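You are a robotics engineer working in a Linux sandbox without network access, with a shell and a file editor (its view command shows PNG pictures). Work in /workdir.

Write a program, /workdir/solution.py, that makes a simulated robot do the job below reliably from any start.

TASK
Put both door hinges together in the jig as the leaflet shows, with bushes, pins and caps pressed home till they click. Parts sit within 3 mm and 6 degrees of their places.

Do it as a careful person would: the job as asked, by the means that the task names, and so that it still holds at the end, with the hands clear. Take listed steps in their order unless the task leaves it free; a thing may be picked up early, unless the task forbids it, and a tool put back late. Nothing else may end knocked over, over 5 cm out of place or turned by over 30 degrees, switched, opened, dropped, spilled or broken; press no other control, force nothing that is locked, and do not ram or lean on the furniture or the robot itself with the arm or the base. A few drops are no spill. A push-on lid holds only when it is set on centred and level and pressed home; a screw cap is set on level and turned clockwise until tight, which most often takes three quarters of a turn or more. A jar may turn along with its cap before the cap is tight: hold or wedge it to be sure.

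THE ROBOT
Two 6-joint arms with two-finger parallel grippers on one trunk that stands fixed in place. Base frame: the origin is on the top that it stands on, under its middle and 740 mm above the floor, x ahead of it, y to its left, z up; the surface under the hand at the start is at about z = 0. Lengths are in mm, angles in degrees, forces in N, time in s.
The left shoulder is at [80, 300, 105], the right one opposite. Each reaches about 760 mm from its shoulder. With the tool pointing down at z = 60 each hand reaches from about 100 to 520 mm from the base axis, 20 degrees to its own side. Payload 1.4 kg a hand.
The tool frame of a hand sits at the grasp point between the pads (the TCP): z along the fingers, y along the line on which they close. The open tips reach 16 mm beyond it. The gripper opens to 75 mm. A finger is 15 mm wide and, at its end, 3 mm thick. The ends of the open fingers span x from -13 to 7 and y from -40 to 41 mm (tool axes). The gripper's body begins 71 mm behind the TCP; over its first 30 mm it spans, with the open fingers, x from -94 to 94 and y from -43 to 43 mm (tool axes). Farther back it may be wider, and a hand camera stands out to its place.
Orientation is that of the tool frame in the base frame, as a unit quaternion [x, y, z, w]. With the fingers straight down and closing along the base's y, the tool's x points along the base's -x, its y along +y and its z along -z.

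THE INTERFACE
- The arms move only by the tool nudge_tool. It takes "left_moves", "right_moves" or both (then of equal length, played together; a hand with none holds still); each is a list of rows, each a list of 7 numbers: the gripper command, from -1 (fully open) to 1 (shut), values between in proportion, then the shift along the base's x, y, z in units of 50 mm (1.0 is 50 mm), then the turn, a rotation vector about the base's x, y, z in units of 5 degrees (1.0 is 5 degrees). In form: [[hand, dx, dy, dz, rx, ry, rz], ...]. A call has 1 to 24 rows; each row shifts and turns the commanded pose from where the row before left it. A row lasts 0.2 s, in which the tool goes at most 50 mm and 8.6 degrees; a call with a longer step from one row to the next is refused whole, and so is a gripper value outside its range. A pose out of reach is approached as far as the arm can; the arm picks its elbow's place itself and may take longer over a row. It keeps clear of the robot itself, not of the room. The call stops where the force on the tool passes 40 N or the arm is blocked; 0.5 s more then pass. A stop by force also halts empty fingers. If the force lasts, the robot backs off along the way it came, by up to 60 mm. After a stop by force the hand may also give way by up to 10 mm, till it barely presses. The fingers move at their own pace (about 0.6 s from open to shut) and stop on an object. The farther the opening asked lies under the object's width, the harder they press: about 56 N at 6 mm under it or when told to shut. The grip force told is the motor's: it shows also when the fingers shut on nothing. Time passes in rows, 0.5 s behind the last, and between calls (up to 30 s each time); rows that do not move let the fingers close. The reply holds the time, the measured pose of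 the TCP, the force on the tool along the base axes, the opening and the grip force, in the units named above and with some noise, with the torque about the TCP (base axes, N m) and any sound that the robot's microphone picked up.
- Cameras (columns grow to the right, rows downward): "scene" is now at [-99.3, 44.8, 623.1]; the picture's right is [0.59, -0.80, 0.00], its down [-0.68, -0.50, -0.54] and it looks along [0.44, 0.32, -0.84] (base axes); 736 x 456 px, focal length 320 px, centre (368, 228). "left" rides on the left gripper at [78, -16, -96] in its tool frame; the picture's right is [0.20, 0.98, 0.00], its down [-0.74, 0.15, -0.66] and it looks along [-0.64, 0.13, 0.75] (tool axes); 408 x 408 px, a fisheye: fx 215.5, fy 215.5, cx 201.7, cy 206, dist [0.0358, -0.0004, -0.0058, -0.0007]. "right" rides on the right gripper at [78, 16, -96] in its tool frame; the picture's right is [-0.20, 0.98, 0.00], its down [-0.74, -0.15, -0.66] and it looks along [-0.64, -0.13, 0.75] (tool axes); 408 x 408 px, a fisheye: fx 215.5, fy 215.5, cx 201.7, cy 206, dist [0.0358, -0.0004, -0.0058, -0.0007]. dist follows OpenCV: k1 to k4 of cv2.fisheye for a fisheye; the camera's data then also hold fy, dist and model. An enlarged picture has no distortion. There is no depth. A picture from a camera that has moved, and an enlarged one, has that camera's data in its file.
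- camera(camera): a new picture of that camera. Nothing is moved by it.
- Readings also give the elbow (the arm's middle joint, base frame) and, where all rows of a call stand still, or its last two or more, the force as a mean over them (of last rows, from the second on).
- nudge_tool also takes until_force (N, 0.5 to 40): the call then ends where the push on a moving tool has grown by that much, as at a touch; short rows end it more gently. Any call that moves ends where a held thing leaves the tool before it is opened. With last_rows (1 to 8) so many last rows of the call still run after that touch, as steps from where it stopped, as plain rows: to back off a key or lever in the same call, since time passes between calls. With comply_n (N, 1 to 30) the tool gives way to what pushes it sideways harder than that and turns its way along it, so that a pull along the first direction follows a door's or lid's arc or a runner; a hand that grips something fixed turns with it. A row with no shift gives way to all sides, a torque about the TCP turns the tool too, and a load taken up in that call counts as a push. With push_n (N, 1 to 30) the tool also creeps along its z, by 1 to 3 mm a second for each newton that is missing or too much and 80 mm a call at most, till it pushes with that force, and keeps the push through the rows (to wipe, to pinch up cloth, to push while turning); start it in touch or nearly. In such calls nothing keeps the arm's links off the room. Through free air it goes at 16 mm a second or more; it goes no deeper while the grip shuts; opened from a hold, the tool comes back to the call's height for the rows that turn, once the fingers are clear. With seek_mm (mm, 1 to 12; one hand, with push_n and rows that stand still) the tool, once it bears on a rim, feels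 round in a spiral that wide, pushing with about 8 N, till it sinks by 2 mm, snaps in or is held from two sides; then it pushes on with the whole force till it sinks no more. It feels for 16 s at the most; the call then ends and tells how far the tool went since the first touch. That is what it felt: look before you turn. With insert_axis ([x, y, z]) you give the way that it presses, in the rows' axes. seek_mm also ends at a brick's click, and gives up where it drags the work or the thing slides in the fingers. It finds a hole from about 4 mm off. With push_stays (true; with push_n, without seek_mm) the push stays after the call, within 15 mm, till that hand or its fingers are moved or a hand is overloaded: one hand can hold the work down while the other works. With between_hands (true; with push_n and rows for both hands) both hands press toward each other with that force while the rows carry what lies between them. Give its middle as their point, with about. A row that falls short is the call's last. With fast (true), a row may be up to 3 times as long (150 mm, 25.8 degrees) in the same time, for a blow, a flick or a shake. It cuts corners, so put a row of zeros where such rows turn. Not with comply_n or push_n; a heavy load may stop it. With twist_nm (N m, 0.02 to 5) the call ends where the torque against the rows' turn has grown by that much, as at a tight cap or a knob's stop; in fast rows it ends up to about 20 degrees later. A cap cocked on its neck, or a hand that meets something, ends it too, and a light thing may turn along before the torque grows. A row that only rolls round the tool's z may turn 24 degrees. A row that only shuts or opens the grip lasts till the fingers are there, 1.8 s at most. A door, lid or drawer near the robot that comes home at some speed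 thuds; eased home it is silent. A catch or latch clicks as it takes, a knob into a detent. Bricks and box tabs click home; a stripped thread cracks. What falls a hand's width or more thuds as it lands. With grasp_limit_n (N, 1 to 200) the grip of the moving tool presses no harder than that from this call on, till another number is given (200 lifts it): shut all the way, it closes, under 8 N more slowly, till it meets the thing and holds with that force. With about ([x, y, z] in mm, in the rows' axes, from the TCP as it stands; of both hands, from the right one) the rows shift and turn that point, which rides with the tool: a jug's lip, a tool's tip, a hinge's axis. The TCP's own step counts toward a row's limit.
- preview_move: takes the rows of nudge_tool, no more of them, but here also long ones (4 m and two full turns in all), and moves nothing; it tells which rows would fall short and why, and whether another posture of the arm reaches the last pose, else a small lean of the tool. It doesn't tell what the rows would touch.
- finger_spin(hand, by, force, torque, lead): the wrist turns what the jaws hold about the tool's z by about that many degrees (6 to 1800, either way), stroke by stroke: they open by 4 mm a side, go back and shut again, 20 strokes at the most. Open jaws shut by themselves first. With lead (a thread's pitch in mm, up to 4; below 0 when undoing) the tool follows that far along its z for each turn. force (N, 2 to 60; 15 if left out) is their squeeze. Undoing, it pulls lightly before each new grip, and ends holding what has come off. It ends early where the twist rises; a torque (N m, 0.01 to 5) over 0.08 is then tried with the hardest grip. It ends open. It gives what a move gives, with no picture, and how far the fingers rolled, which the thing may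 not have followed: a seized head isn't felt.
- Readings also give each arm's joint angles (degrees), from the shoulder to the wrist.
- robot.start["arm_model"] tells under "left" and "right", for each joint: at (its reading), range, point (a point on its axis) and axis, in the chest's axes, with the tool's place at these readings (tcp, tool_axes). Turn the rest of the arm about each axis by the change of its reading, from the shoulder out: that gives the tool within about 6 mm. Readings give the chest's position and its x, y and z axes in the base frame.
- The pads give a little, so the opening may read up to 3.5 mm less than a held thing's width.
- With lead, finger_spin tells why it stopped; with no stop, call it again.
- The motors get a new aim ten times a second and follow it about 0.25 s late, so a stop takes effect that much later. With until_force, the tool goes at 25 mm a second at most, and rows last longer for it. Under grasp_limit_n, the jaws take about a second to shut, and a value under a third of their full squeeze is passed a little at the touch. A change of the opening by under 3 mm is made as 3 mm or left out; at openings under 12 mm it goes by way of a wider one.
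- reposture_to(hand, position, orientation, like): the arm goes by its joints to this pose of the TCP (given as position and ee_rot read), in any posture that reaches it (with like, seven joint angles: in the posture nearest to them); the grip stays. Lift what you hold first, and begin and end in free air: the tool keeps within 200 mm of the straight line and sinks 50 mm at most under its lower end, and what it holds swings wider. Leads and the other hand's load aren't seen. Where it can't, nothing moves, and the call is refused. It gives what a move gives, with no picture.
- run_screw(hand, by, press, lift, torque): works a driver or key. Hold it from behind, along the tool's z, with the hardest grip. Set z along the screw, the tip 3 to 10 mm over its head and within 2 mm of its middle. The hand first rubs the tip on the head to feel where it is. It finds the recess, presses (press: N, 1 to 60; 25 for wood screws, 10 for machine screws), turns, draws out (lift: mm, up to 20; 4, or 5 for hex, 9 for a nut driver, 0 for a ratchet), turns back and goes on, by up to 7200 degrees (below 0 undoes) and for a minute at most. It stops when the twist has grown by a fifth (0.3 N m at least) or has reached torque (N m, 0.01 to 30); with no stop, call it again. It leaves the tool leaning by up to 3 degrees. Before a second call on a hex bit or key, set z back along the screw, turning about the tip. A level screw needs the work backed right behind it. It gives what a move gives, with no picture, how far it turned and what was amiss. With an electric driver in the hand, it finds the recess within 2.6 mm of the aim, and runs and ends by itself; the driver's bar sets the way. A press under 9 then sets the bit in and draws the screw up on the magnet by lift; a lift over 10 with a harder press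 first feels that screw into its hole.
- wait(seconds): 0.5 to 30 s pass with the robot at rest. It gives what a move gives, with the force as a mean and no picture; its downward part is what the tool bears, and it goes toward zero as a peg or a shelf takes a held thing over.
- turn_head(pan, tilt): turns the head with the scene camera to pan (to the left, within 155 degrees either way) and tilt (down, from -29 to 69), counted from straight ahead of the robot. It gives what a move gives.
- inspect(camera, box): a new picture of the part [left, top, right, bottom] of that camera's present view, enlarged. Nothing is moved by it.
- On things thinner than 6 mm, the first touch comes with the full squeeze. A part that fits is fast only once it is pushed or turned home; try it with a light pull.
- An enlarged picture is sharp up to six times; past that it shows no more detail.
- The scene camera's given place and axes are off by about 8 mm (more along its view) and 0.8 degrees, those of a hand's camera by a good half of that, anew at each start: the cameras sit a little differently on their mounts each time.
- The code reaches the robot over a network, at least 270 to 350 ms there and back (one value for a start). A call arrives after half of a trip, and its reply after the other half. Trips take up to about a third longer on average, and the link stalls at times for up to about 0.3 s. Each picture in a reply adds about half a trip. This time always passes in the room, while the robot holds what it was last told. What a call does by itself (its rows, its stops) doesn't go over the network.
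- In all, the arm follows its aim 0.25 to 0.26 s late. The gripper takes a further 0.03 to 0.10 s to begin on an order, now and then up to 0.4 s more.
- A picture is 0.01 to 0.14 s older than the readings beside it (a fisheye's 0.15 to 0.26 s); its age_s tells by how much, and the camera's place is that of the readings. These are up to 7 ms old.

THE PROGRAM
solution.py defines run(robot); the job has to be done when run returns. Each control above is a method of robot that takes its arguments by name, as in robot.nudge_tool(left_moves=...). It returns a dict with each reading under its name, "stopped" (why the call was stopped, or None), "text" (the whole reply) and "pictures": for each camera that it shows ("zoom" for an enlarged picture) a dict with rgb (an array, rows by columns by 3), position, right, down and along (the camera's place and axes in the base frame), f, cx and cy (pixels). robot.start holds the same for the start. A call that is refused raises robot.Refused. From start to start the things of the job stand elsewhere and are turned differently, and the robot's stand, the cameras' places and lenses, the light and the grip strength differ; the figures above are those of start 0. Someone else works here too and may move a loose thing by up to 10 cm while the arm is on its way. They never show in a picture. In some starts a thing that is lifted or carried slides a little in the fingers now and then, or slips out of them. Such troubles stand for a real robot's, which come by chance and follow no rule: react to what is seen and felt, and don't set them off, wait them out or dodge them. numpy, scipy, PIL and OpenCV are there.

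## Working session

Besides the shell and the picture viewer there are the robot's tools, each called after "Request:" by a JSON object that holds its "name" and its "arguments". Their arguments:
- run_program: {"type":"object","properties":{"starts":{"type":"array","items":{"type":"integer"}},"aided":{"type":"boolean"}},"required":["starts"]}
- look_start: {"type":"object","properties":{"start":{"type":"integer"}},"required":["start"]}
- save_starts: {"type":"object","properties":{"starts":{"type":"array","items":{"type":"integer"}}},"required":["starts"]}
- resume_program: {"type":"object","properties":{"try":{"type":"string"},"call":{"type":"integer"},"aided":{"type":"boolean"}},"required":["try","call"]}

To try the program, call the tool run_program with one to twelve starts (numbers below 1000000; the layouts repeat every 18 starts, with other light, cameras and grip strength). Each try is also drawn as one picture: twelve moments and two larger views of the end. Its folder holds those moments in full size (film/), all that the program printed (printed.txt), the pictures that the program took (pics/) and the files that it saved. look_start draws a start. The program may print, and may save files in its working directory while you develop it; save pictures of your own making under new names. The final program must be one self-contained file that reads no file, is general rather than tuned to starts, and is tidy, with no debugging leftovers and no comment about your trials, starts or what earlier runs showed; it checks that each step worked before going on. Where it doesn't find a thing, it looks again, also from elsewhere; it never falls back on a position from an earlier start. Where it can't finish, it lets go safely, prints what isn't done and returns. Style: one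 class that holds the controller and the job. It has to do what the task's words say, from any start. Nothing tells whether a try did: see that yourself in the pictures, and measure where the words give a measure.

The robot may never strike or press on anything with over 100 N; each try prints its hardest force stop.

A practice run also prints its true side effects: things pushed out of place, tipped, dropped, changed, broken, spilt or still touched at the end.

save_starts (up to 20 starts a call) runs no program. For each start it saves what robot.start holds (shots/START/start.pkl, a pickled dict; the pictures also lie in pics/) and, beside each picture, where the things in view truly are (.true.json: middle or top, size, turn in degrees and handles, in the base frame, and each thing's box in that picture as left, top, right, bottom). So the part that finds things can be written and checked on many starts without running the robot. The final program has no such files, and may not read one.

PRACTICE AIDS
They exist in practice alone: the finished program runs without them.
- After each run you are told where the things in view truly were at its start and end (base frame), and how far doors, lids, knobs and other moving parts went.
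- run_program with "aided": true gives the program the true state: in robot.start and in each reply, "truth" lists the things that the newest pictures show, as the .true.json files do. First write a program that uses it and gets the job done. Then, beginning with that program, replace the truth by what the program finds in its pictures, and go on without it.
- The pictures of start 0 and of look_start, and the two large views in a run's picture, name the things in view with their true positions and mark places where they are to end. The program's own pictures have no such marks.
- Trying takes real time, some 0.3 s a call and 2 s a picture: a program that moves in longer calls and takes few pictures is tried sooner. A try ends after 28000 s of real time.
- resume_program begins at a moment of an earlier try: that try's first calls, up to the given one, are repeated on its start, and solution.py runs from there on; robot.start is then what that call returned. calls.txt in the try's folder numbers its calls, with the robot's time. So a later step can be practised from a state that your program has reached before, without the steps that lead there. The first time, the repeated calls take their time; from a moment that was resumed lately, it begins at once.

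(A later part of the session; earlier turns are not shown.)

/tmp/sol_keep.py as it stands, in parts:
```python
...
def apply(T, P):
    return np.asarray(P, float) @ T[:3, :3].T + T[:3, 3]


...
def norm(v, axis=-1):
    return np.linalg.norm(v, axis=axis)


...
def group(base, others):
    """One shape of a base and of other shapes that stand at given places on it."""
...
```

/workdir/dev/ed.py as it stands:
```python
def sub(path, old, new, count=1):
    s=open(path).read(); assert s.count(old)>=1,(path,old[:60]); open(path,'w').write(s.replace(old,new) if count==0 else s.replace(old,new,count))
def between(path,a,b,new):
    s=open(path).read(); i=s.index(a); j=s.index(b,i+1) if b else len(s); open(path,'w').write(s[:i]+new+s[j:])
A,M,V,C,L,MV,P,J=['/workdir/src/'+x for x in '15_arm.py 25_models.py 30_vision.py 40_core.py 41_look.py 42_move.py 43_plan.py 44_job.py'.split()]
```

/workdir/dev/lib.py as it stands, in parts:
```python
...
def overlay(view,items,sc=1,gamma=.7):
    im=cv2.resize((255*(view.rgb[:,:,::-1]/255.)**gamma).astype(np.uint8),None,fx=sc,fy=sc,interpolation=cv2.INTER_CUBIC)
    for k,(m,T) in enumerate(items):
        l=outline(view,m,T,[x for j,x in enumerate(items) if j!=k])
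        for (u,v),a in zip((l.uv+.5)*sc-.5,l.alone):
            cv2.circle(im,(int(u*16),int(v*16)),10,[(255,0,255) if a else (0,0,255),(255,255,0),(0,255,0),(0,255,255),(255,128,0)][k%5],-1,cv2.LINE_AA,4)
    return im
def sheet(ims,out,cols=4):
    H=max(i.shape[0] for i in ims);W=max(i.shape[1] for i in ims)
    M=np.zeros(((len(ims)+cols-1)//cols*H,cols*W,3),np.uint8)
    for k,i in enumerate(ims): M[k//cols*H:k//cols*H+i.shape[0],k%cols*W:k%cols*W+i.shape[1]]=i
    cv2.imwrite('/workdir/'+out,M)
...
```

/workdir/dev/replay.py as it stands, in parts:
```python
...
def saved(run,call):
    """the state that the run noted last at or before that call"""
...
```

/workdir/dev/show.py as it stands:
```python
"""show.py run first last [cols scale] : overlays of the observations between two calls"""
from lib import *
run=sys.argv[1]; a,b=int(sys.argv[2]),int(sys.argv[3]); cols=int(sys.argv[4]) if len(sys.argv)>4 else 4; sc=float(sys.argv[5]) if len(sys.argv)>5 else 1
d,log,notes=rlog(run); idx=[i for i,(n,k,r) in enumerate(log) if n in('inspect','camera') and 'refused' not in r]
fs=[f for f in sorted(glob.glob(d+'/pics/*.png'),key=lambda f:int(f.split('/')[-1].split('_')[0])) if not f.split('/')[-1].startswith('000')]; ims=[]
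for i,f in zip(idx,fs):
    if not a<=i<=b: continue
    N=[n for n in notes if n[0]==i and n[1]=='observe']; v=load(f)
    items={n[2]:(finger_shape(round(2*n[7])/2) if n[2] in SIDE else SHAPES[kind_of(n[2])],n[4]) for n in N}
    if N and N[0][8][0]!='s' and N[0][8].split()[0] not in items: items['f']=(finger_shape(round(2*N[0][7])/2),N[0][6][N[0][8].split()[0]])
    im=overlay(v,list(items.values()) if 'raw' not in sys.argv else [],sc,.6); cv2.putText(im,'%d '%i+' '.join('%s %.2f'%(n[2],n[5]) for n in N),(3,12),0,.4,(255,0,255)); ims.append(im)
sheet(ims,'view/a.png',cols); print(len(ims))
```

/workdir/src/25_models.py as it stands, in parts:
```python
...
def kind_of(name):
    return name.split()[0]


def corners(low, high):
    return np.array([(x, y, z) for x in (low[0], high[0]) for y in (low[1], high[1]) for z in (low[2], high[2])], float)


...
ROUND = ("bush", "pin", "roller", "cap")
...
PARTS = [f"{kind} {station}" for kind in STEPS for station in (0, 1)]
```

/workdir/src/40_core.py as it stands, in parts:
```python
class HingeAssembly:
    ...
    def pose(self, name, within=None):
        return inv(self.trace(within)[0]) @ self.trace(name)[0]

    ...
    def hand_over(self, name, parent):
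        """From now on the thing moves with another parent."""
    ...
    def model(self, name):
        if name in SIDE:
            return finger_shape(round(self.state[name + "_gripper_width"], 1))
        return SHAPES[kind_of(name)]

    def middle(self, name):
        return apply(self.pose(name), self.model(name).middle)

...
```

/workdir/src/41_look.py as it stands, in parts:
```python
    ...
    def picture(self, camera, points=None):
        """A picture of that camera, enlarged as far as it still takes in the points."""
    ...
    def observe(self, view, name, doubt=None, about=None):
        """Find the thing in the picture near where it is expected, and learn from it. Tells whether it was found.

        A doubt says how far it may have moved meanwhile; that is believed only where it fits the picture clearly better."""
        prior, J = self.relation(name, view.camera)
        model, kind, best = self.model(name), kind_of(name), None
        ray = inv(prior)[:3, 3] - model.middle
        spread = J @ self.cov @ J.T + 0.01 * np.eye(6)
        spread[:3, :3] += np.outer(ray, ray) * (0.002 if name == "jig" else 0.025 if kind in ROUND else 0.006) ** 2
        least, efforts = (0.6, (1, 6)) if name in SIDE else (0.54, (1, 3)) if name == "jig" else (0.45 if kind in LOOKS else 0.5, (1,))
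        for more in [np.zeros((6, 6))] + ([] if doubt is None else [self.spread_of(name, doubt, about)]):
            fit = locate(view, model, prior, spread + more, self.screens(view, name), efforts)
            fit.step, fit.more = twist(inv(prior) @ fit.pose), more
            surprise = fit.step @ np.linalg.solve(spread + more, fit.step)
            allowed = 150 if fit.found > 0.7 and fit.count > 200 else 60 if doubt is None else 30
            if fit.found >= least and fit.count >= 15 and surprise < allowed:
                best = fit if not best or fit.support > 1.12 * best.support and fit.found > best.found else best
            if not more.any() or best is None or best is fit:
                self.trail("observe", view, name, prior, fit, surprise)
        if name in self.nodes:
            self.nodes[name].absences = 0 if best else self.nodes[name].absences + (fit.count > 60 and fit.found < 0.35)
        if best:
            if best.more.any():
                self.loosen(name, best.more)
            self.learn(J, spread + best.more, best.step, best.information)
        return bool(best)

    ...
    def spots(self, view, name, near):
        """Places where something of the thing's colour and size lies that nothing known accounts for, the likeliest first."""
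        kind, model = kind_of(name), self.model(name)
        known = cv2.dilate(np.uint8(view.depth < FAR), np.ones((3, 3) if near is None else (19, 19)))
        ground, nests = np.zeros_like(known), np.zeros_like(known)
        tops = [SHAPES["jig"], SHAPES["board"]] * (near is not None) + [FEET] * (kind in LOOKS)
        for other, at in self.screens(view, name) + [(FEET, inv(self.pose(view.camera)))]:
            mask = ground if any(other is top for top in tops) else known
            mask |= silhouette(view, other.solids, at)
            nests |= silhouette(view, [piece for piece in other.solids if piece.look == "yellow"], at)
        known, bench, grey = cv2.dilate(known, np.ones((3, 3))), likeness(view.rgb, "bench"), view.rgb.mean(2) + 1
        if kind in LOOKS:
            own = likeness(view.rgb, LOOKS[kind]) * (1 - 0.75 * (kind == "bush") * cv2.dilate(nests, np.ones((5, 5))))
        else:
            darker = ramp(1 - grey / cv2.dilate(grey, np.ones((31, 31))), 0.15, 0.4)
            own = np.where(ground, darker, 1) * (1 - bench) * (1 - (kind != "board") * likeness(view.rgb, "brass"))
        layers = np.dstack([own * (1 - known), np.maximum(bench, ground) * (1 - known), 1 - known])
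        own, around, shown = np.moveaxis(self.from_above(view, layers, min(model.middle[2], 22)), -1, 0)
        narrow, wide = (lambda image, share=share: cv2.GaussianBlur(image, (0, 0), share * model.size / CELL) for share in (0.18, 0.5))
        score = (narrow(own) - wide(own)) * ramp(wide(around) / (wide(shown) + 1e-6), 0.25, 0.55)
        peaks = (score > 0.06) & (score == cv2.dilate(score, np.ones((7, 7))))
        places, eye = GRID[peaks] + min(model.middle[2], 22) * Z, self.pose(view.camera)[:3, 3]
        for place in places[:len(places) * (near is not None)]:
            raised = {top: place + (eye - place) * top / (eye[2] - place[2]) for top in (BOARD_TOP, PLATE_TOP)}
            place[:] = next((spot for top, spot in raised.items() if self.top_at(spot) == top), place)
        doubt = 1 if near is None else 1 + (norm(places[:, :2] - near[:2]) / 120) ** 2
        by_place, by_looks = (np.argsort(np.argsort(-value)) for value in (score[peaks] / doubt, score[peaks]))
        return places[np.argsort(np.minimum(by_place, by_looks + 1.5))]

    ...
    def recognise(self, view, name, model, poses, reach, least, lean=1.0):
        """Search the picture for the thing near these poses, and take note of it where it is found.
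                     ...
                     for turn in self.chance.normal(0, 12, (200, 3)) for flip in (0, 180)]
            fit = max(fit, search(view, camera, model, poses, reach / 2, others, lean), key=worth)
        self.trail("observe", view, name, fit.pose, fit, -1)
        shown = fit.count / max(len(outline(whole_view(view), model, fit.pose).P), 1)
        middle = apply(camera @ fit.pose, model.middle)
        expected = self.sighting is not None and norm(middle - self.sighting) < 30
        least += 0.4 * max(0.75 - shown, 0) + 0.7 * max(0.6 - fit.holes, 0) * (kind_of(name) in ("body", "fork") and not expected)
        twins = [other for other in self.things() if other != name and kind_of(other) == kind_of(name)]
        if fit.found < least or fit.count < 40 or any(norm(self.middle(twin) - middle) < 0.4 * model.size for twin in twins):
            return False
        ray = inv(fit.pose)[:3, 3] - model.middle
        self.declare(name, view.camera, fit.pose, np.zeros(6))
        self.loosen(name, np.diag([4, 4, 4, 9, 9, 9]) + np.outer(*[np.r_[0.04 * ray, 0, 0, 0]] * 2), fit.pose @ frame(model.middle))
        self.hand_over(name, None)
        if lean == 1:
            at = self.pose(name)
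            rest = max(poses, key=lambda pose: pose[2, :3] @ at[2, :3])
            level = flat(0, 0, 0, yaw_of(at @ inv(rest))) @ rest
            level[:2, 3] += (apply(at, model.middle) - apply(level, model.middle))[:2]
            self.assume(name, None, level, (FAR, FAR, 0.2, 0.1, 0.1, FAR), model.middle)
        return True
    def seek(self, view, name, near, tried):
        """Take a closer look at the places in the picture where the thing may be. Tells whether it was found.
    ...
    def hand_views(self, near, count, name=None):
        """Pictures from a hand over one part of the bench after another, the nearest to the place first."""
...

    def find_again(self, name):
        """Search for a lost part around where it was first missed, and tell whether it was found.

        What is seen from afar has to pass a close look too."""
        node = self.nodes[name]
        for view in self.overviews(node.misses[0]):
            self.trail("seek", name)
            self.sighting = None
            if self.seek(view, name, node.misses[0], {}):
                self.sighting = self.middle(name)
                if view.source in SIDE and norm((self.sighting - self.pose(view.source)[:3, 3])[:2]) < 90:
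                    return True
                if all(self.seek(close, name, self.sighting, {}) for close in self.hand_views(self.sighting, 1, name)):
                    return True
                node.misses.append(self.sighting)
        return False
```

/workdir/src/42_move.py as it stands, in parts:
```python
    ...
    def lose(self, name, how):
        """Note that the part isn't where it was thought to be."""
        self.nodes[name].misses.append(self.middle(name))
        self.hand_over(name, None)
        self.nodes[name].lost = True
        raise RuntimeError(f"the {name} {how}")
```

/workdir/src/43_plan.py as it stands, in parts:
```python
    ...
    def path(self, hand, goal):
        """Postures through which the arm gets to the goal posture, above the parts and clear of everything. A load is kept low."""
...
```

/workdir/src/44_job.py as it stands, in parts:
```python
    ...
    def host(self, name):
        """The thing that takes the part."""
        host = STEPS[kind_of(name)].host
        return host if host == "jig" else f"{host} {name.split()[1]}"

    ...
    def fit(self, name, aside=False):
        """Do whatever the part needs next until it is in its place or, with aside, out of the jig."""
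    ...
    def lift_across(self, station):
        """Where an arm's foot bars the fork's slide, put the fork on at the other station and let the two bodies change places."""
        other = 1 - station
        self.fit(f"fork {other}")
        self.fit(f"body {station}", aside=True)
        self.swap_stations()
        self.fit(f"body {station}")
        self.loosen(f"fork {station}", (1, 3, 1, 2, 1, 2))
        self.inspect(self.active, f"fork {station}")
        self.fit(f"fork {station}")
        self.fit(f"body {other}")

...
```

View /workdir/view/a.png

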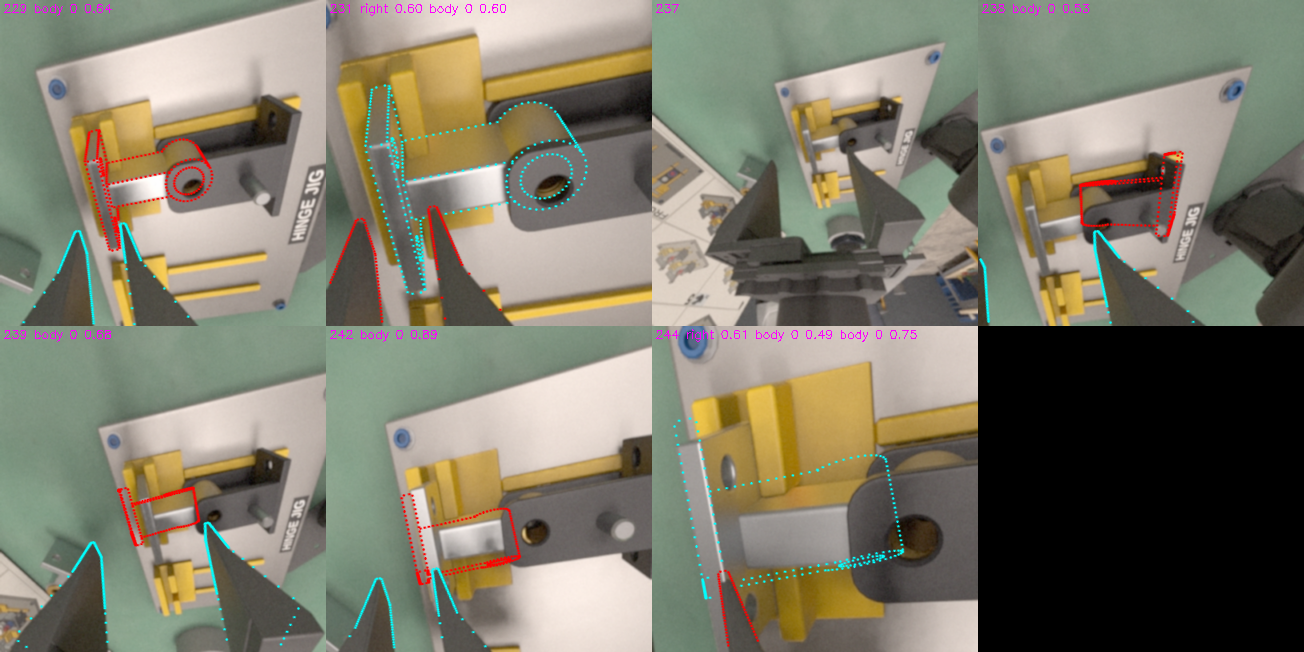

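```bash
cd /workdir/dev; python show.py 039_start57 619 680 5 0.62; sed -n '488,511p' ../runs/039_start57/log.txt | cut -c1-130; sed -n '1,200p' ../src/25_models.py | grep -n "def group" -A12; sed -n '16,28p' ../runs/039_start57/log.txt | cut -c1-130
```

```text
32
#619 pick body 1 right 9.556465097142757 6.1 [  0.   0. 180.]
   #622 see body 1    found 0.56 n 256 holes 0.23 surprise  4.2 [-1.13  0.26 -1.99 -0.53 -0.12 -0.39]
   #624 see right     found 0.65 n 120 holes 0.33 surprise 11.5 [ 1.43  0.36 -1.22  0.15  0.05  0.03]
   #624 see body 1    found 0.48 n 257 holes 0.32 surprise  6.1 [-0.06 -0.32 -0.57 -0.27  0.01 -0.4 ]
   #624 see body 1    found 0.48 n 256 holes 0.41 surprise  0.5 [ 0.71 -0.18 -0.51 -0.06 -1.67 -0.99]
#624 !! body 1 the body 1 isn't where it was
#627 seek body 1
   #628 see body 1    found 0.54 n 305 holes 0.20 surprise -1.0 [282.54 -43.96  -2.56]
   #629 see body 1    found 0.71 n 212 holes 0.50 surprise -1.0 [ 211.54 -230.16   20.53]
   #633 see body 1    found 0.69 n 173 holes 0.33 surprise -1.0 [ 205.88 -252.14   62.8 ]
   #634 see body 1    found 0.85 n  87 holes 0.33 surprise -1.0 [ 342.34 -398.86    2.98]
   #635 see body 1    found 0.63 n 220 holes 0.56 surprise -1.0 [279.   -42.69  -0.18]
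#635 pick body 1 right 9.4644964834274 6.1 [  0.   0. 180.]
   #638 see body 1    found 0.58 n 246 holes 0.19 surprise  4.5 [-2.69  1.1  -1.68 -0.42 -0.21 -0.32]
   #640 see right     found 0.65 n 123 holes 0.33 surprise 11.3 [ 1.42  0.34 -1.19  0.18  0.04  0.02]
   #640 see body 1    found 0.50 n 258 holes 0.40 surprise  5.3 [-1.29 -0.94 -0.58 -0.36  0.23 -0.29]
   #640 see body 1    found 0.46 n 286 holes 0.49 surprise  4.3 [ 1.75 -1.69  5.94  0.34  1.67  0.01]
#640 !! body 1 the body 1 isn't where it was
#643 seek body 1
   #644 see body 1    found 0.54 n 297 holes 0.22 surprise -1.0 [281.64 -44.32  -2.66]
   #645 see body 1    found 0.71 n 209 holes 0.52 surprise -1.0 [ 211.12 -230.72   20.81]
   #649 see body 1    found 0.59 n 184 holes 0.33 surprise -1.0 [ 196.82 -289.6    11.24]
   #650 see body 1    found 0.72 n 100 holes 0.33 surprise -1.0 [ 282.14 -210.41  -17.53]
   #651 see body 1    found 0.31 n 245 holes 0.15 surprise -1.0 [ 264.37 -378.14   26.41]
#18 pick body 0 right 9.846758103823113 6.1 [  0.   0. 180.]
   #22 see right     found 0.82 n 182 holes 0.33 surprise  8.5 [-1.16 -2.86 -3.29  0.71  0.23  0.66]
   #23 see jig       found 0.75 n 921 holes 0.33 surprise  5.1 [-3.28 -7.56  1.36  2.18  1.46 -2.14]
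   #26 see jig       found 0.76 n 992 holes 0.33 surprise  3.4 [-1.2  -3.1  -0.97 -0.44  0.55  0.29]
   #31 see jig       found 0.69 n 1106 holes 0.33 surprise 10.8 [-0.02 -6.51 -3.22 -1.13 -0.23  0.01]
#31 pick body 0 right 9.58890977833585 6.1 [  0.   0. 180.]
   #36 see body 0    found 0.61 n 306 holes 0.44 surprise  9.2 [-3.34  0.75  2.08 -1.17  0.67  1.55]
   #38 see right     found 0.62 n 120 holes 0.33 surprise 17.0 [ 2.56  0.23 -1.62  0.01  0.13 -0.3 ]
   #38 see body 0    found 0.58 n 301 holes 0.49 surprise  3.8 [-0.4   0.51  1.32 -0.13  0.39  0.18]
#39 settle [-0.41  0.07  2.14]
#40 settle [0.01 0.11 1.86]
#41 settle [-0.18  0.3   2.05]
#42 settle [-0.18  0.3   1.95]
```

View /workdir/view/a.png

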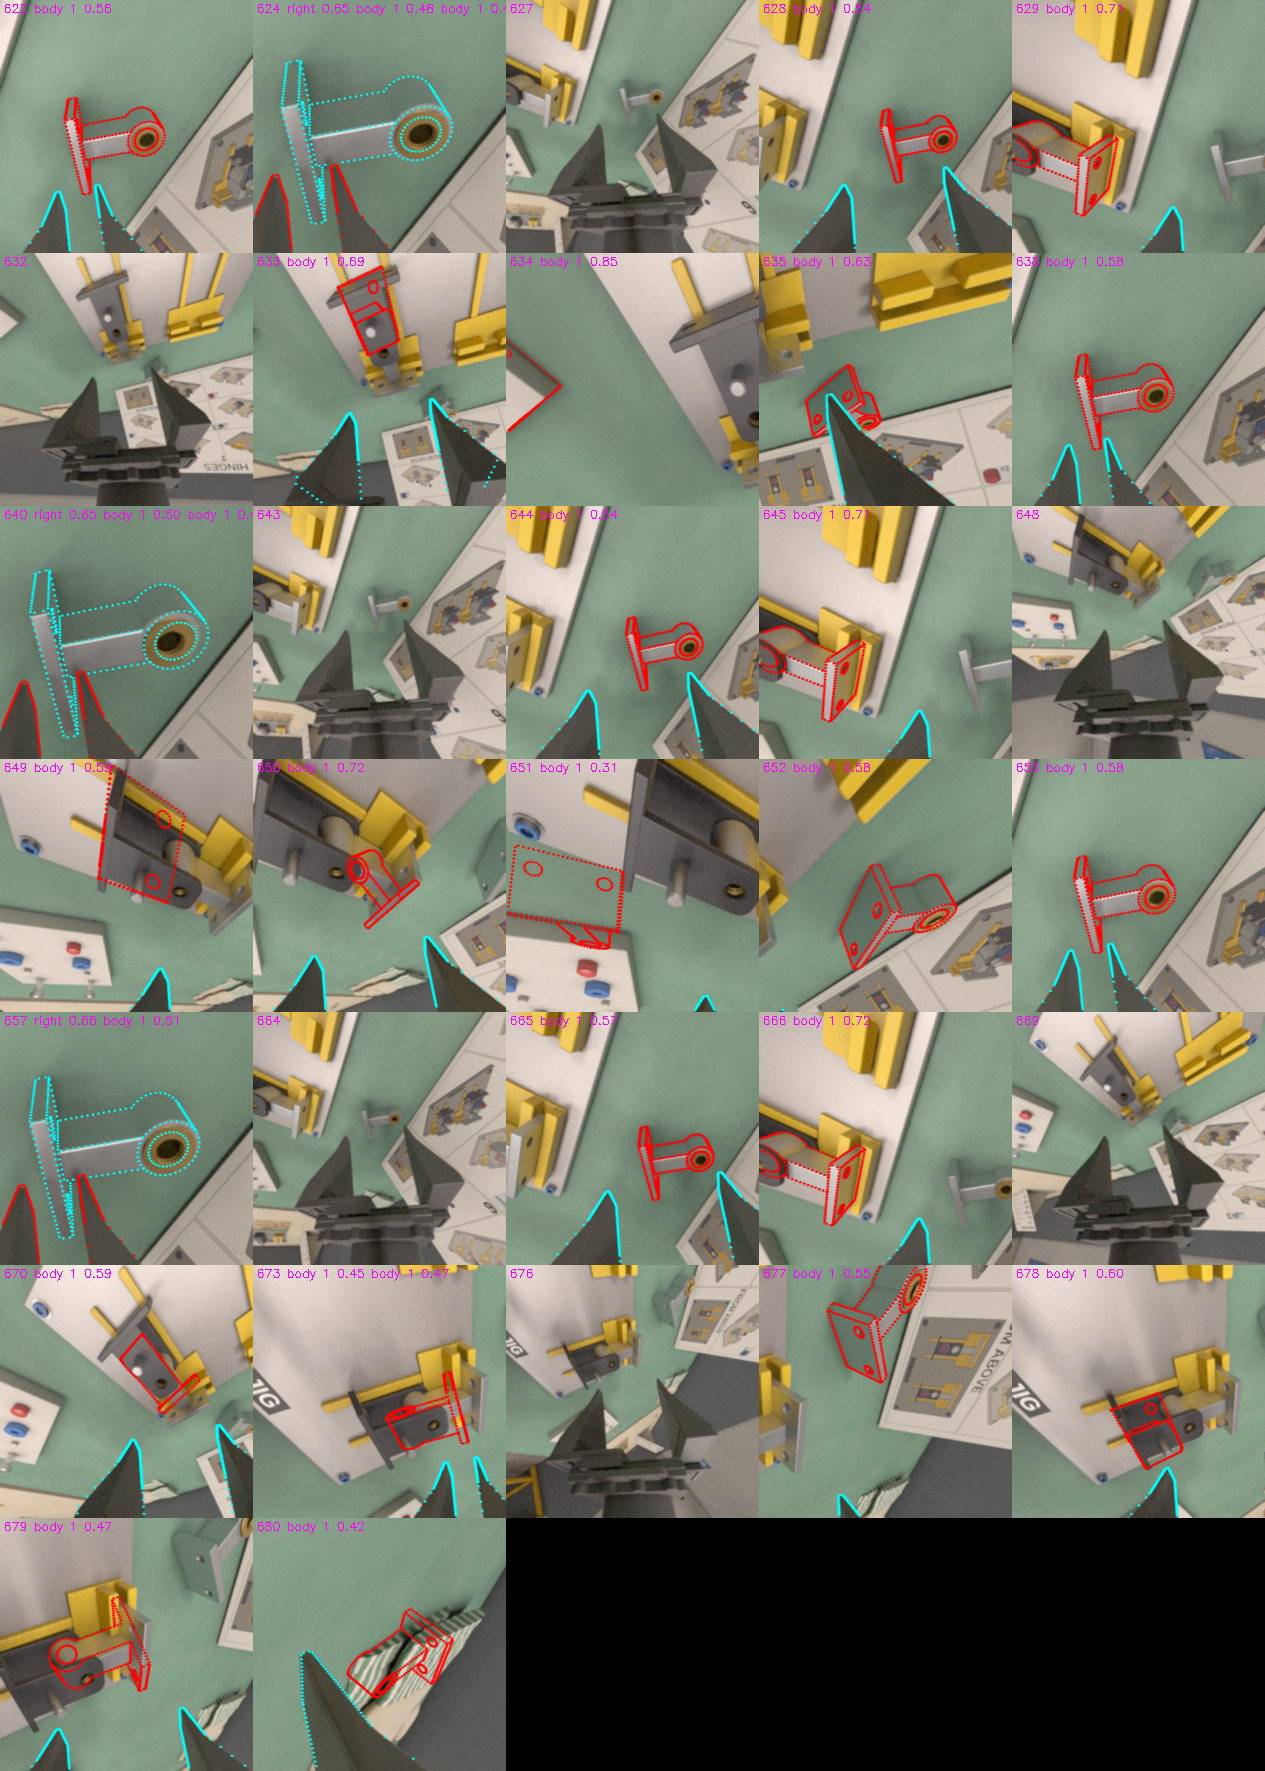

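```bash
cd /workdir; grep -n "def group" -A14 src/*.py | cut -c1-190; cat dev/lib.py | head -50 | cut -c1-200; cat > dev/t15.py <<'E'
"""low-scoring leaf observations in normal runs"""
from lib import *
import re,os
ims=[];allf=[]
for d in sorted(glob.glob('/workdir/runs/0[23][0-9]_start*')):
    run=os.path.basename(d)
    if not os.path.exists(d+'/log.txt') or run[:3]<'028': continue
    T=open(d+'/log.txt').read()
    if 'DROPPED' in T: continue
    L=re.findall(r'#(\d+) see (body \d|fork \d) +found ([\d.]+) n +(\d+) holes ([\d.]+) surprise +([\d.]+)',T)
    best={}
    for c,n,f,k,h,s in L:
        key=(int(c),n); best[key]=max(best.get(key,(0,)),(float(f),int(k),float(s)))
    allf+=[v[0] for v in best.values()]
    low=[(k,v) for k,v in best.items() if v[0]<0.53]
    if low: print(run,' '.join('#%d %s %.2f n%d s%.0f;'%(*k,*v) for k,v in low[:9]))
print(len(allf),np.percentile(allf,[1,2,5,10,25,50]))
E
cd dev; python t15.py | cut -c1-330 | head -50
```

```text
src/20_shapes.py:72:def group(base, others):
src/20_shapes.py-73-    """One shape of a base and of other shapes that stand at given places on it."""
src/20_shapes.py-74-    members = [(base, np.zeros(3))] + others
src/20_shapes.py-75-    joined = {key: np.concatenate([getattr(model, key) for model, _ in members])
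src/20_shapes.py-76-              for key in ("T", "A", "B", "radius", "hole", "sharp", "inner", "look")}
src/20_shapes.py-77-    solids = [SimpleNamespace(planes=piece.planes - np.outer(piece.planes[:, :3] @ place, (0, 0, 0, 1)), look=piece.look)
src/20_shapes.py-78-              for model, place in members for piece in model.solids]
src/20_shapes.py-79-    return SimpleNamespace(**{**vars(base), **joined, "solids": solids, "P": np.vstack([model.P + place for model, place in members])})
src/20_shapes.py-80-
src/20_shapes.py-81-
src/20_shapes.py-82-def crossed(solids, P, D, margin):
src/20_shapes.py-83-    """Which of the segments from P to P + D pass through one of the solids, grown by the margin."""
src/20_shapes.py-84-    hit = np.zeros(len(P), bool)
src/20_shapes.py-85-    for piece in solids:
src/20_shapes.py-86-        a = P @ piece.planes[:, :3].T + (piece.planes[:, 3] - margin)
import glob,json,sys,pickle,time
for _f in sorted(glob.glob('/workdir/src/[0-3]*.py')): exec(compile(open(_f).read(),_f,'exec'))
np.set_printoptions(precision=2,suppress=True,linewidth=170)
def load(path):
    path=path[:-4] if path.endswith('.png') else path
    d=json.load(open(path+'.json')); d['rgb']=cv2.imread(path+'.png')[:,:,::-1].copy()
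    return mkview(d)
def mkview(picture):
    u, _, v = np.linalg.svd(np.array([picture["right"], picture["down"], picture["along"]], float).T)
    rgb = cv2.GaussianBlur(np.asarray(picture["rgb"], np.float32), (0, 0), 0.8)
    V=view_of(rgb,float(picture['f']),np.array([picture["cx"], picture["cy"]], float) - 0.5,np.full(rgb.shape[:2],1e6,np.float32)); V.pose=frame(picture["position"], u @ v); return V
def zooms(run): return sorted(glob.glob(f'/workdir/runs/{run}_*/pics/*zoom.png'))
def overlay(view,items,sc=1,gamma=.7):
    im=cv2.resize((255*(view.rgb[:,:,::-1]/255.)**gamma).astype(np.uint8),None,fx=sc,fy=sc,interpolation=cv2.INTER_CUBIC)
    for k,(m,T) in enumerate(items):
        l=outline(view,m,T,[x for j,x in enumerate(items) if j!=k])
        for (u,v),a in zip((l.uv+.5)*sc-.5,l.alone):
            cv2.circle(im,(int(u*16),int(v*16)),10,[(255,0,255) if a else (0,0,255),(255,255,0),(0,255,0),(0,255,255),(255,128,0)][k%5],-1,cv2.LINE_AA,4)
    return im
def sheet(ims,out,cols=4):
    H=max(i.shape[0] for i in ims);W=max(i.shape[1] for i in ims)
    M=np.zeros(((len(ims)+cols-1)//cols*H,cols*W,3),np.uint8)
    for k,i in enumerate(ims): M[k//cols*H:k//cols*H+i.shape[0],k%cols*W:k%cols*W+i.shape[1]]=i
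    cv2.imwrite('/workdir/'+out,M)
def shapefit(views,make,par,free,poses,rounds=(4,3,3,2,2),others=None,sig=(30,30,30,10,10,10),priors=None,shared=False,each=False):
    """joint fit of shape numbers and poses; model derivative by nearest outline point"""
    from scipy.spatial import cKDTree
    par=dict(par); poses=list(poses); others=others or [()]*len(views); priors=priors or list(poses)
    for reach in rounds:
        nf=len(free); Js=[];rs=[]
        for n,(v,o) in enumerate(zip(views,others)):
            if each: m=make(par,n); ms=[make({**par,k:par[k]+.05},n) for k in free]
            elif n==0: m=make(par); ms=[make({**par,k:par[k]+.05}) for k in free]
            poses[n]=refine(v,m,poses[n],priors[n],sig,o,(reach,)).pose if not shared else poses[n]
            T=poses[n]; l=outline(v,m,T,o); off,st=edge_peaks(v,l,reach); vote=st*np.exp(-.5*(off/(.45*reach))**2)
            e=(vote*off).sum(1)/(vote.sum(1)+1e-9); w=np.sqrt(vote.max(1)*l.weight)
            J=np.zeros((len(e),nf+6*len(views)))
            for j,mm in enumerate(ms):
                l2=outline(v,mm,T,o); d,i=cKDTree(np.c_[l2.P,l2.normal*3]).query(np.c_[l.P,l.normal*3])
                J[:,j]=np.where(d<.4,((l2.uv[i]-l.uv)*l.normal).sum(1)/.05,0)
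            C=apply(T,l.P); g=np.c_[l.normal,-(l.normal*C[:,:2]).sum(1)/C[:,2]]*(v.f/C[:,2:])@T[:3,:3]
            k=0 if shared else n
            J[:,nf+6*k:nf+6*k+6]=np.c_[g,np.radians(np.cross(l.P,g))]
            Js.append(J*w[:,None]);rs.append(e*w)
        J=np.vstack(Js);r=np.concatenate(rs);A=J.T@J+np.diag(np.r_[np.full(nf,1.),np.tile(1/np.array(sig,float)**2*.1,len(views))]);d=np.linalg.solve(A,J.T@r)
        for j,k in enumerate(free): par[k]+=float(np.clip(d[j],-.8,.8))
        poses=[T@screw(d[nf+6*(0 if shared else n):][:6]) for n,T in enumerate(poses)]
    sd=np.sqrt(np.diag(np.linalg.inv(A)))*.4
    print('rms %.2f'%r.std(),' '.join('%s=%.2f~%.2f'%(k,par[k],sd[j]) for j,k in enumerate(free)))
    return par,poses
039_start55 #242 body 1 0.00 n0 s0;
039_start57 #251 body 0 0.49 n115 s6; #263 body 0 0.33 n102 s4; #596 body 0 0.31 n270 s13; #617 body 0 0.37 n222 s24; #624 body 1 0.48 n257 s6; #640 body 1 0.50 n258 s5; #657 body 1 0.51 n254 s6; #673 body 1 0.47 n180 s1;
039_start60 #198 body 1 0.00 n0 s0;
1030 [0.54 0.58 0.62 0.65 0.7  0.74]
```

```bash
cd /workdir; cat > /tmp/e1.py <<'E'
exec(open('dev/ed.py').read())
sub(L,"if fit.found >= least and fit.count >= 15 and surprise < allowed:",
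      "if fit.found >= least - 0.06 * (kind == \"body\" and fit.count > 220) and fit.count >= 15 and surprise < allowed:")
sub(L,'''        if fit.found < least or fit.count < 40 or any(norm(self.middle(twin) - middle) < 0.4 * model.size for twin in twins):
            return False
''','''        if fit.found < least or fit.count < 40 or any(norm(self.middle(twin) - middle) < 0.4 * model.size for twin in twins):
            return False
        if min(norm(middle - apply(pose, model.middle)) for pose in poses) > 2 * reach + 10:
            return False
''')
sub(L,'''        kind, model = kind_of(name), self.model(name)
        if kind == "leaflet":''','''        kind, model = kind_of(name), self.loaded(name)
        if kind == "leaflet":''')
sub(L,'''    def find_again(self, name):
        """Search for a lost part around where it was first missed, and tell whether it was found.

        What is seen from afar has to pass a close look too."""
        node = self.nodes[name]
''','''    def seek_in_nest(self, name):
        """A leaf that is lost over a seat has mostly dropped into it, with all that it carried. Tells whether it is seen there."""
        model, self.sighting = self.loaded(name), None
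        for seat in [self.seat(f"{kind_of(name)} {station}") for station in (0, 1) if kind_of(name) not in ROUND]:
            if norm((apply(seat, model.middle) - self.nodes[name].misses[-1])[:2]) < 40:
                for view in self.hand_views(seat[:3, 3], 1, name):
                    close = self.picture(view.source, apply(seat, corners(model.P.min(0) - 15, model.P.max(0) + 15)))
                    self.observe(close, "jig")
                    return self.recognise(close, name, model, [seat] * 2, 10, 0.56, 3.0) and norm((self.pose(name) - seat)[:3, 3]) < 15
        return False

    def find_again(self, name):
        """Search for a lost part around where it was first missed, and tell whether it was found.

        What is seen from afar has to pass a close look too."""
        node = self.nodes[name]
        if self.seek_in_nest(name):
            return True
        node.lost = True
        for rider in [other for other in self.nodes if self.nodes[other].parent == name and kind_of(other) == "fork"]:
            with suppress(RuntimeError):
                self.lose(rider, "has come off")
''')
sub(C,'''    def middle(self, name):''','''    def loaded(self, name):
        """The shape of a thing together with the parts that have been put into or onto it."""
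        parts = [part for part in PARTS if part in self.nodes and self.nodes[part].parent == name == self.host(part)]
        return group(self.model(name), [(self.model(part), self.pose(part, name)[:3, 3]) for part in parts])

    def middle(self, name):''')
E
python /tmp/e1.py; sed -n '/^STEPS/,/^$/p' src/25_models.py src/43_plan.py | head -30 | cut -c1-200; grep -n "^PARTS\|^ROUND\|^LOOKS\|^STATIONS\|^SEAT_ROOM\|^FLOOR" src/*.py | cut -c1-200; cat src/43_plan.py
```

```text
STEPS = {
    "body": step_of("jig", (0, 15.2, PAD_TOP), 42, 17.5, [(0, 13.5, 1.6), (0, 0, 7.5)], 2.5),
    "bush": step_of("body", (0, 0, 3.8), 46, 26.2, [(0, 22.5, 1.4), (0, 10, 5)], 2.0, 14, 1.2, 14),
    "fork": step_of("body", (0, 15.2, PLATE_TOP), 50, 6, [(-32, 0, 2.2), (-16, 0, 3), (0, 0, 1.2)], 2.5),
    "pin": step_of("fork", (0, 0, 0.5), 64, 43.5, [(0, 40, 1.4), (0, 33.5, 1.6), (0, 27, 3)], 3.0, 34, 25),
    "roller": step_of("fork", (0, -28.1, 44), 34, 21, [(0, 17, 1.5), (0, 4, 5)], 2.0),
    "cap": step_of("fork", (0, -28.1, 56), 24, 9, [(0, 5, 1.8)], 2.5, 9, 3),
}
PARTS = [f"{kind} {station}" for kind in STEPS for station in (0, 1)]
    # -------------------------------------------------------------- planning
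    def room(self, hand, postures, opening, other=None, skip=None):
        """For each true posture, in mm: the room to the robot itself, the room to the things, and the height of the lowest point.

src/25_models.py:2:STATIONS = (-60.0, 60.0)
src/25_models.py:151:ROUND = ("bush", "pin", "roller", "cap")
src/25_models.py:152:LOOKS = {"jig": "yellow", "bush": "brass", "roller": "blue", "cap": "red"}
src/25_models.py:157:SEAT_ROOM = -6.0  # a part that would reach farther than this into an arm's foot can't be seated
src/25_models.py:158:FLOOR = 72.0  # what the arms carry about stays above this height
src/25_models.py:199:PARTS = [f"{kind} {station}" for kind in STEPS for station in (0, 1)]
    # -------------------------------------------------------------- planning
    def room(self, hand, postures, opening, other=None, skip=None):
        """For each true posture, in mm: the room to the robot itself, the room to the things, and the height of the lowest point.

        other is the posture of the other arm, at rest if left out. With skip, that thing and the load don't count."""
        arm, far = self.arms[hand], OTHER[hand]
        read = postures - self.joint_errors(hand, arm.joints)
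        own = np.minimum(own_room(hand, read, opening) - 5, own_room(hand, postures, opening) + 2)
        own -= np.max([less * np.exp(-(norm((postures - barred) * JOINT_WEIGHT) / wide) ** 2) for barred, less, wide in arm.barred] + [0 * own], axis=0)
        own = np.minimum(own, 4 * (joint_room(hand, read) - 1.5))
        frames, balls, far_balls = chain(hand, postures), arm_balls(hand, opening), arm_balls(far, 75)
        P = place_balls(frames, balls)
        between = cdist(P.reshape(-1, 3), place_balls(chain(far, self.arms[far].rest if other is None else other), far_balls))
        own = np.minimum(own, ((between - far_balls[:, 4]).min(1).reshape(len(P), -1) - balls[:, 4]).min(1) - 20)
        own = np.minimum(own, (P @ self.wall[:3] + self.wall[3] - balls[:, 4]).min(1) - 15)
        big = balls[(balls[:, 0] > 1) & ((balls[:, 0] < 6) | (balls[:, 3] < -50))]
        balls = [finger_tips(opening), big + [0, 0, 0, 0, 5]]
        load = self.riders(hand)
        if load and not skip:
            points = np.vstack([apply(self.pose(name, hand), self.model(name).dots[::3]) for name in load])
            balls.append(np.c_[np.full(len(points), 6), points, np.zeros(len(points))])
            P = place_balls(frames, balls[-1])
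            gaps = [rod_distance(P, a, b) - r for a, b, r in MAST] + [foot_gap(P), norm(P - frames[1][:, None, :3, 3]) - 42]
            own = np.minimum(own, np.min(gaps, axis=(0, 2)) - 4)
        balls = np.vstack(balls)
        P, radius, tools = place_balls(frames, balls), balls[:, 4], frames[-1]
        height = (P[..., 2] - radius).min(1)
        things = height.copy()
        for name in set(self.things()) - {skip, *load}:
            model, at = self.model(name), self.pose(name)
            k = np.flatnonzero(gap_to(model, apply(inv(at), tools[:, :3, 3]), 0) < (600 if name == "leaflet" else 150))
            if len(k):
                gap = (gap_to(model, apply(inv(at), P[k]), 75 if name == "leaflet" else 45) - radius).min(1) - 12 * (name == "leaflet")
                dots = apply(at, model.dots)
                dots = dots[(dots[:, 2] > height[k].min() - 12) & (cdist(dots, tools[k, :3, 3]).min(1) < 100)]
                if len(dots):
                    local = np.float32(dots - tools[k, None, :3, 3]) @ np.float32(tools[k, :3, :3])
                    gap = np.minimum(gap, finger_gap(local, opening).min(1))
                things[k] = np.minimum(things[k], gap)
        return np.c_[own, things, height]

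    def path(self, hand, goal):
        """Postures through which the arm gets to the goal posture, above the parts and clear of everything. A load is kept low."""
        start, other = self.true_joints(hand), self.true_joints(OTHER[hand])
        opening = max(self.arms[hand].opening, self.state[hand + "_gripper_width"])
        ends = forward(hand, np.array([start, goal]))

        def spare(postures):
            return self.room(hand, postures, opening, other) - (0, 10, FLOOR)

        at_ends = spare(np.array([start, goal])).clip(None, 0) - 1
        if at_ends[1, 0] < -8 or at_ends[1, 1] < -13:
            raise RuntimeError(f"the {hand} arm has no room there")

        def free(a, b):
            postures = a + (b - a) * np.linspace(0, 1, int(np.abs(b - a).max() / 2.5) + 2)[:, None]
            away = norm(forward(hand, postures)[:, None, :2, 3] - ends[:, :2, 3])[..., None]
            return (spare(postures) > (at_ends + away * (0.1, 0.1, 0.5) - (0, 0, 3)).min(1).clip(None, 0)).all()

        if free(start, goal):
            return [goal]
        low, high = sorted((start[0], goal[0]))
        draws = self.chance.uniform((low - 25, 110, 95, -10, -115), (high + 25, 480, 260, 55, 115), (900, 5))
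        draws[::2, 1] = 110 + (draws[::2, 1] - 110) / 3
        draws[::3, 2:4] = draws[::3, 2:4] * (1, 0.4) + (140, 38)
        vias = backward(hand, np.array([outward(hand, turn, r, z, pitch) for turn, r, z, pitch, _ in draws]))
        vias[:, 5] = draws[:, 4]
        raised = [shifted(T, Z * z) for T in forward(hand, np.linspace(start, goal, 5)) for z in (15, 30, 50, 75)]
        around = [end + self.chance.uniform(0.05, 0.7, (150, 1)) * (vias[np.argsort(np.abs(vias[:, 0] - end[0]))[:150]] - end) for end in (start, goal)]
        vias = np.vstack([backward(hand, np.array(raised)), vias, *around])
        margins = spare(vias)
        good = (margins > 0).all(1)
        nodes = np.vstack([start, goal, vias[good]])
        toll = np.r_[0, 0, 15 / (margins[good, 0] + 5) + margins[good, 2] / 40 * bool(self.arms[hand].load)]
        lengths = cdist(nodes * JOINT_WEIGHT, nodes * JOINT_WEIGHT) ** 1.5 * (1 + toll + toll[:, None])
        link = lru_cache(maxsize=None)(lambda i, j: free(nodes[i], nodes[j]))
        for attempt in range(120):
            if attempt == 15:  # long swings keep meeting something, so go in short ones
                lengths[np.abs(nodes[:, 0] - nodes[:, :1]) > 10] = np.inf
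            way, onward = [0], dijkstra(lengths, indices=1, return_predecessors=True)[1]
            while onward[way[-1]] >= 0:
                way.append(onward[way[-1]])
            blocked = [(i, j) for i, j in zip(way, way[1:]) if not link(i, j)]
            if way[-1] == 1 and not blocked:
                stops = [0]
                while stops[-1] != 1:
                    stops.append(next(j for j in way[::-1] if link(stops[-1], j)))
                return nodes[stops[1:]]
            for i, j in blocked:
                lengths[i, j] = lengths[j, i] = np.inf
        self.arms[hand].barred.append((goal, 400, 3))
        self.arms[hand].pathless += 1
        raise RuntimeError(f"the {hand} arm finds no path")

    def costs(self, hand, tools, opening, skip=None):
        """What each run of tool poses costs: more near limits and things, and infinite where the arm can't go."""
        postures = backward(hand, tools)
        ease = joint_room(hand, postures).min(1)
        own, things, opening = np.zeros(len(tools)), np.zeros(len(tools)), np.broadcast_to(opening, len(tools))
        for width in set(opening[ease > 0]):
            k = np.flatnonzero((opening == width) & (ease > 0))
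            own[k], things[k], _ = self.room(hand, postures[k].reshape(-1, 6), width, skip=skip).reshape(len(k), -1, 3).min(1).T
        cost = 6 / (things.clip(0.1) + 0.5) + 40 / (own.clip(0) + 4) + 20 / (ease.clip(0) + 3) + np.abs(postures[:, 0, 5]) / 150
        return np.where((own > 0) & (things > 0.7), cost + 5 * self.arms[hand].pathless, np.inf)

    def grip_costs(self, hand, name, grips, way, spare):
        """What it costs to hold the part with each grip through the way's poses, with the fingers open by spare."""
        return self.costs(hand, np.array(way) @ grips.pose[:, None], grips.width + spare, name)

    def snags(self, name, grips):
        """An infinite cost for each grip whose open fingers would meet the part on their way down to it."""
        dots = (self.model(name).dots - grips.pose[:, None, :3, 3]) @ grips.pose[:, :3, :3]
        up = unit((self.pose(name) @ grips.pose)[:, None, 2, :3] * (1, 0, 1))
        gaps = [finger_gap(dots - rise * up, grips.width[:, None] + 12).min(1) for rise in (6, 12, 20, 30, 42)]
        return np.where(np.min(gaps, axis=0) > 0.5, 0, np.inf)

    @staticmethod
    def best_carry(grips, costs_from, costs_to):
        """The cheapest hand and grip for a carry. A round part may arrive turned about its axis."""
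        best = SimpleNamespace(cost=np.inf, place=None)
        for hand in costs_from:
            arrival = np.full(grips.family.max(initial=0) + 1, np.inf)
            np.minimum.at(arrival, grips.family, costs_to[hand])
            total = costs_from[hand] + grips.dislike + arrival[grips.family]
            if total.min(initial=np.inf) < best.cost:
                k = total.argmin()
                best = SimpleNamespace(cost=total[k], hand=hand, grip=grips.pose[k], width=grips.width[k], place=None)
        return best

    def way_up(self, name, pose):
        """The poses of a part as it is lifted off a place or lowered onto it."""
        return [pose, shifted(pose, Z * max(40, FLOOR + 10 - apply(pose, self.model(name).middle)[2] - 12))]

    def way_in(self, name):
        """The poses of a part on the way to its seat, the last one first."""
        step = STEPS[kind_of(name)]
        if kind_of(name) == "fork" and self.has_entered(name):
            return [self.seat(name)]
        (start, _, _), (y, z, _) = step.stops[0], step.stops[-1]
        return [self.seat(name) @ frame(place) for place in ((0, y, z - step.give), (0, start, z - step.give), (0, start, step.hover))]

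    def relay(self, name, grips, costs_from, first=None):
        """A free place on the bench where the part can be put down to be taken anew, and the carry to it.

        Best is one from which it can go on to its seat, next one where it lies more upright than now, and last any other."""
        kind, tilt, best = kind_of(name), tilt_of(self.pose(name)), SimpleNamespace(cost=np.inf, place=None)
        costs_from = {hand: costs for hand, costs in costs_from.items() if costs.min() < np.inf}
        usable = np.isin(grips.family, [family for costs in costs_from.values() for family in grips.family[costs < np.inf]])
        grips, costs_from = chosen(grips, usable), {hand: costs[usable] for hand, costs in costs_from.items()}
        every = grips_of(kind, True)
        to_seat = {hand: self.grip_costs(hand, name, every, self.way_in(name), 7) for hand in SIDE}
        usable = np.isin(every.family, every.family[np.minimum(*to_seat.values()) < np.inf])
        every, to_seat = chosen(every, usable), {hand: costs[usable] for hand, costs in to_seat.items()}
        free = cv2.erode(np.uint8(self.bench > 0.5), np.ones((21, 21))) > 0
        for other in set(self.things()) - {name, *self.riders(name)}:
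            free &= gap_to(self.model(other), apply(inv(self.pose(other)), GRID + 5 * Z), 0) > 65
        spots = GRID[free]
        spots = spots[np.argsort(norm(spots - self.middle("jig")) * self.chance.uniform(1, 3, len(spots)))]
        lies = [rest for rest in rests(kind)[kind == "pin":] if tilt_of(rest) < tilt + 20 or kind == "pin" and tilt_of(rest) < 100]
        if kind in ROUND and tilt > 135:  # the hand can't lay it flat from there, so it is let go leaning and falls on its side
            lies = [resting(kind, (0.9, 0, 0.42)), rests(kind)[-1]]
        places = [flat(*spot[:2], 0, self.chance.uniform(0, 360)) @ lies[k % 2 * self.chance.integers(len(lies))]
                  for k, spot in enumerate(spots[:1500:6])]
        for k, place in enumerate([first] * (first is not None) + places * bool(costs_from)):
            way = self.way_up(name, place)
            carry_to = self.best_carry(grips, costs_from, {hand: self.grip_costs(hand, name, grips, way, 10) for hand in costs_from})
            if carry_to.cost + 15 < best.cost:
                onward = self.best_carry(every, {hand: self.grip_costs(hand, name, every, way, 14) for hand in SIDE}, to_seat)
                carry_to.cost += 8 + min(onward.cost, 1000 + 5 * tilt_of(place) + self.chance.uniform(0, 150))
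                carry_to.place = place
                best = min(best, carry_to, key=lambda option: option.cost)
            if best.cost < 26 + k:
                break
        return best

    def stances(self, point, heights):
        """Tool poses above a point from which the hand's camera sees it."""
        return np.array([frame(np.r_[point[:2], z], pointing(yaw, pitch)) for z in heights
                         for pitch in (-15, 0, 15, 30) for yaw in range(0, 360, 20)])

    def choose_rest(self, hand):
        """Find the posture in which the arm is least in the way of the work."""
        arm, far = self.arms[hand], foot(OTHER[hand])
        tools = np.array([outward(hand, turn, r, z, pitch)
                          for r, z, pitch in ((200, 150, 0), (300, 150, 10), (400, 150, 25)) for turn in range(-150, 151, 10)])
        postures = np.vstack([self.true_joints(hand), backward(hand, tools)])
        balls = arm_balls(hand, 40)
        P = place_balls(chain(hand, postures), balls)
        work = [self.middle(name) for name in self.things() if name != "leaflet" and norm(self.middle(name) - far) < 720]
        rods = [rod for p in work for rod in ((p, p + 250 * Z), (p + 250 * Z, far + 250 * Z))]
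        cost = sum(np.exp(-(rod_distance(P, a, b) - balls[:, 4]) / 50).sum(1) for a, b in rods)
        cost = cost + norm((postures - postures[0]) * JOINT_WEIGHT) / 100
        cost[1:] += 1000 * (self.room(hand, postures[1:], 75, self.true_joints(OTHER[hand]))[:, :2].min(1) < 20)
        arm.rest, arm.parked = postures[0], True
        for _ in range(4):
            best = cost.argmin()
            if best == 0:
                return
            with suppress(RuntimeError):
                self.path(hand, postures[best])
                arm.rest, arm.parked = postures[best], False
                return
            cost[1:] += 1000 * (np.abs(postures[1:, 0] - postures[best, 0]) < 35)
```

```bash
cd /workdir; cat > /tmp/e2.py <<'E'
exec(open('dev/ed.py').read())
sub(L,''', 10, 0.56, 3.0) and norm((self.pose(name) - seat)[:3, 3]) < 15''',''', 10, 0.56, 3.0)''')
sub(L,'''            return True
        node.lost = True
        for rider''','''            return True
        for rider''')
sub(L,"[seat] * 2","[seat]")
sub(J,'''        self.fit(f"fork {other}")
        self.fit(f"body {station}", aside=True)''','''        self.fit(f"fork {other}")
        self.hand_over(f"fork {other}", f"body {other}")
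        self.fit(f"body {station}", aside=True)''')
E
python /tmp/e2.py; cat > dev/t16.py <<'E'
from replay import *
ims=[]
def tr(c):
    def trail(what,*a):
        if what=='observe':
            v,n,_,fit,_=a; T=c.pose(v.camera)@fit.pose
            print('  #%d %s found %.2f holes %.2f n %d sup %.0f'%(len(c.robot.log)-1,n,fit.found,fit.holes,fit.count,fit.support),apply(T,c.model(n).middle),'down',-T[2,:3],'%.0fs'%(time.time()-t0),flush=True)
            ims.append(overlay(v,[(c.loaded(n),fit.pose)],.7,.6))
    c.trail=trail
for call,pic,name,st in((237,238,'body 0',(0,1)),(237,239,'body 0',(0,1)),(237,237,'body 0',(0,1))):
  for s in st:
    c=saved('039_start57',call); tr(c); c.robot.log=[0]*pic; view=c.picture('right'); c.sighting=None; t0=time.time()
    print(pic,s,c.recognise(view,name,c.loaded(name),[c.seat('body %d'%s)],10,.56,3.))
for call,pic in((627,628),(643,644),(664,665)):
    c=saved('039_start57',call); tr(c); t0=time.time(); c.robot.log=[0]*call; view=c.picture('right'); c.sighting=None; orig=c.spots; c.spots=lambda *a: orig(*a)[:1]
    print(call,c.seek(view,'body 1',c.nodes['body 1'].misses[0],{}))
sheet(ims,'view/a.png',5)
E
cd dev; python t16.py 2>&1 | tail -30 | cut -c1-200
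```

```text
  #238 body 0 found 0.40 holes 0.09 n 242 sup 52 [ 150.59 -136.14   43.72] down [-0.07 -0.08 -0.99] 0s
238 0 False
  #238 body 0 found 0.60 holes 0.36 n 494 sup 166 [ 219.23 -210.67   43.97] down [-0.02 -0.07 -1.  ] 6s
238 1 False
  #239 body 0 found 0.44 holes 0.27 n 263 sup 63 [ 150.87 -136.5    42.85] down [ 0.17 -0.09 -0.98] 0s
239 0 False
  #239 body 0 found 0.61 holes 0.39 n 498 sup 168 [ 218.96 -211.1    43.61] down [-0.02 -0.07 -1.  ] 6s
239 1 False
  #237 body 0 found 0.52 holes 0.31 n 280 sup 78 [ 151.48 -136.97   43.57] down [ 0.16 -0.08 -0.98] 7s
237 0 False
  #237 body 0 found 0.66 holes 0.47 n 495 sup 183 [ 218.81 -210.63   43.12] down [-0.02 -0.07 -1.  ] 7s
237 1 True
  #628 body 1 found 0.59 holes 0.28 n 351 sup 108 [281.19 -63.59  19.88] down [-0.    0.01 -1.  ] 11s
627 False
  #644 body 1 found 0.59 holes 0.29 n 342 sup 107 [280.35 -63.81  20.04] down [-0.  0. -1.] 11s
643 False
  #665 body 1 found 0.61 holes 0.33 n 352 sup 109 [298.06 -79.24  19.74] down [-0.    0.01 -1.  ] 11s
664 False
```

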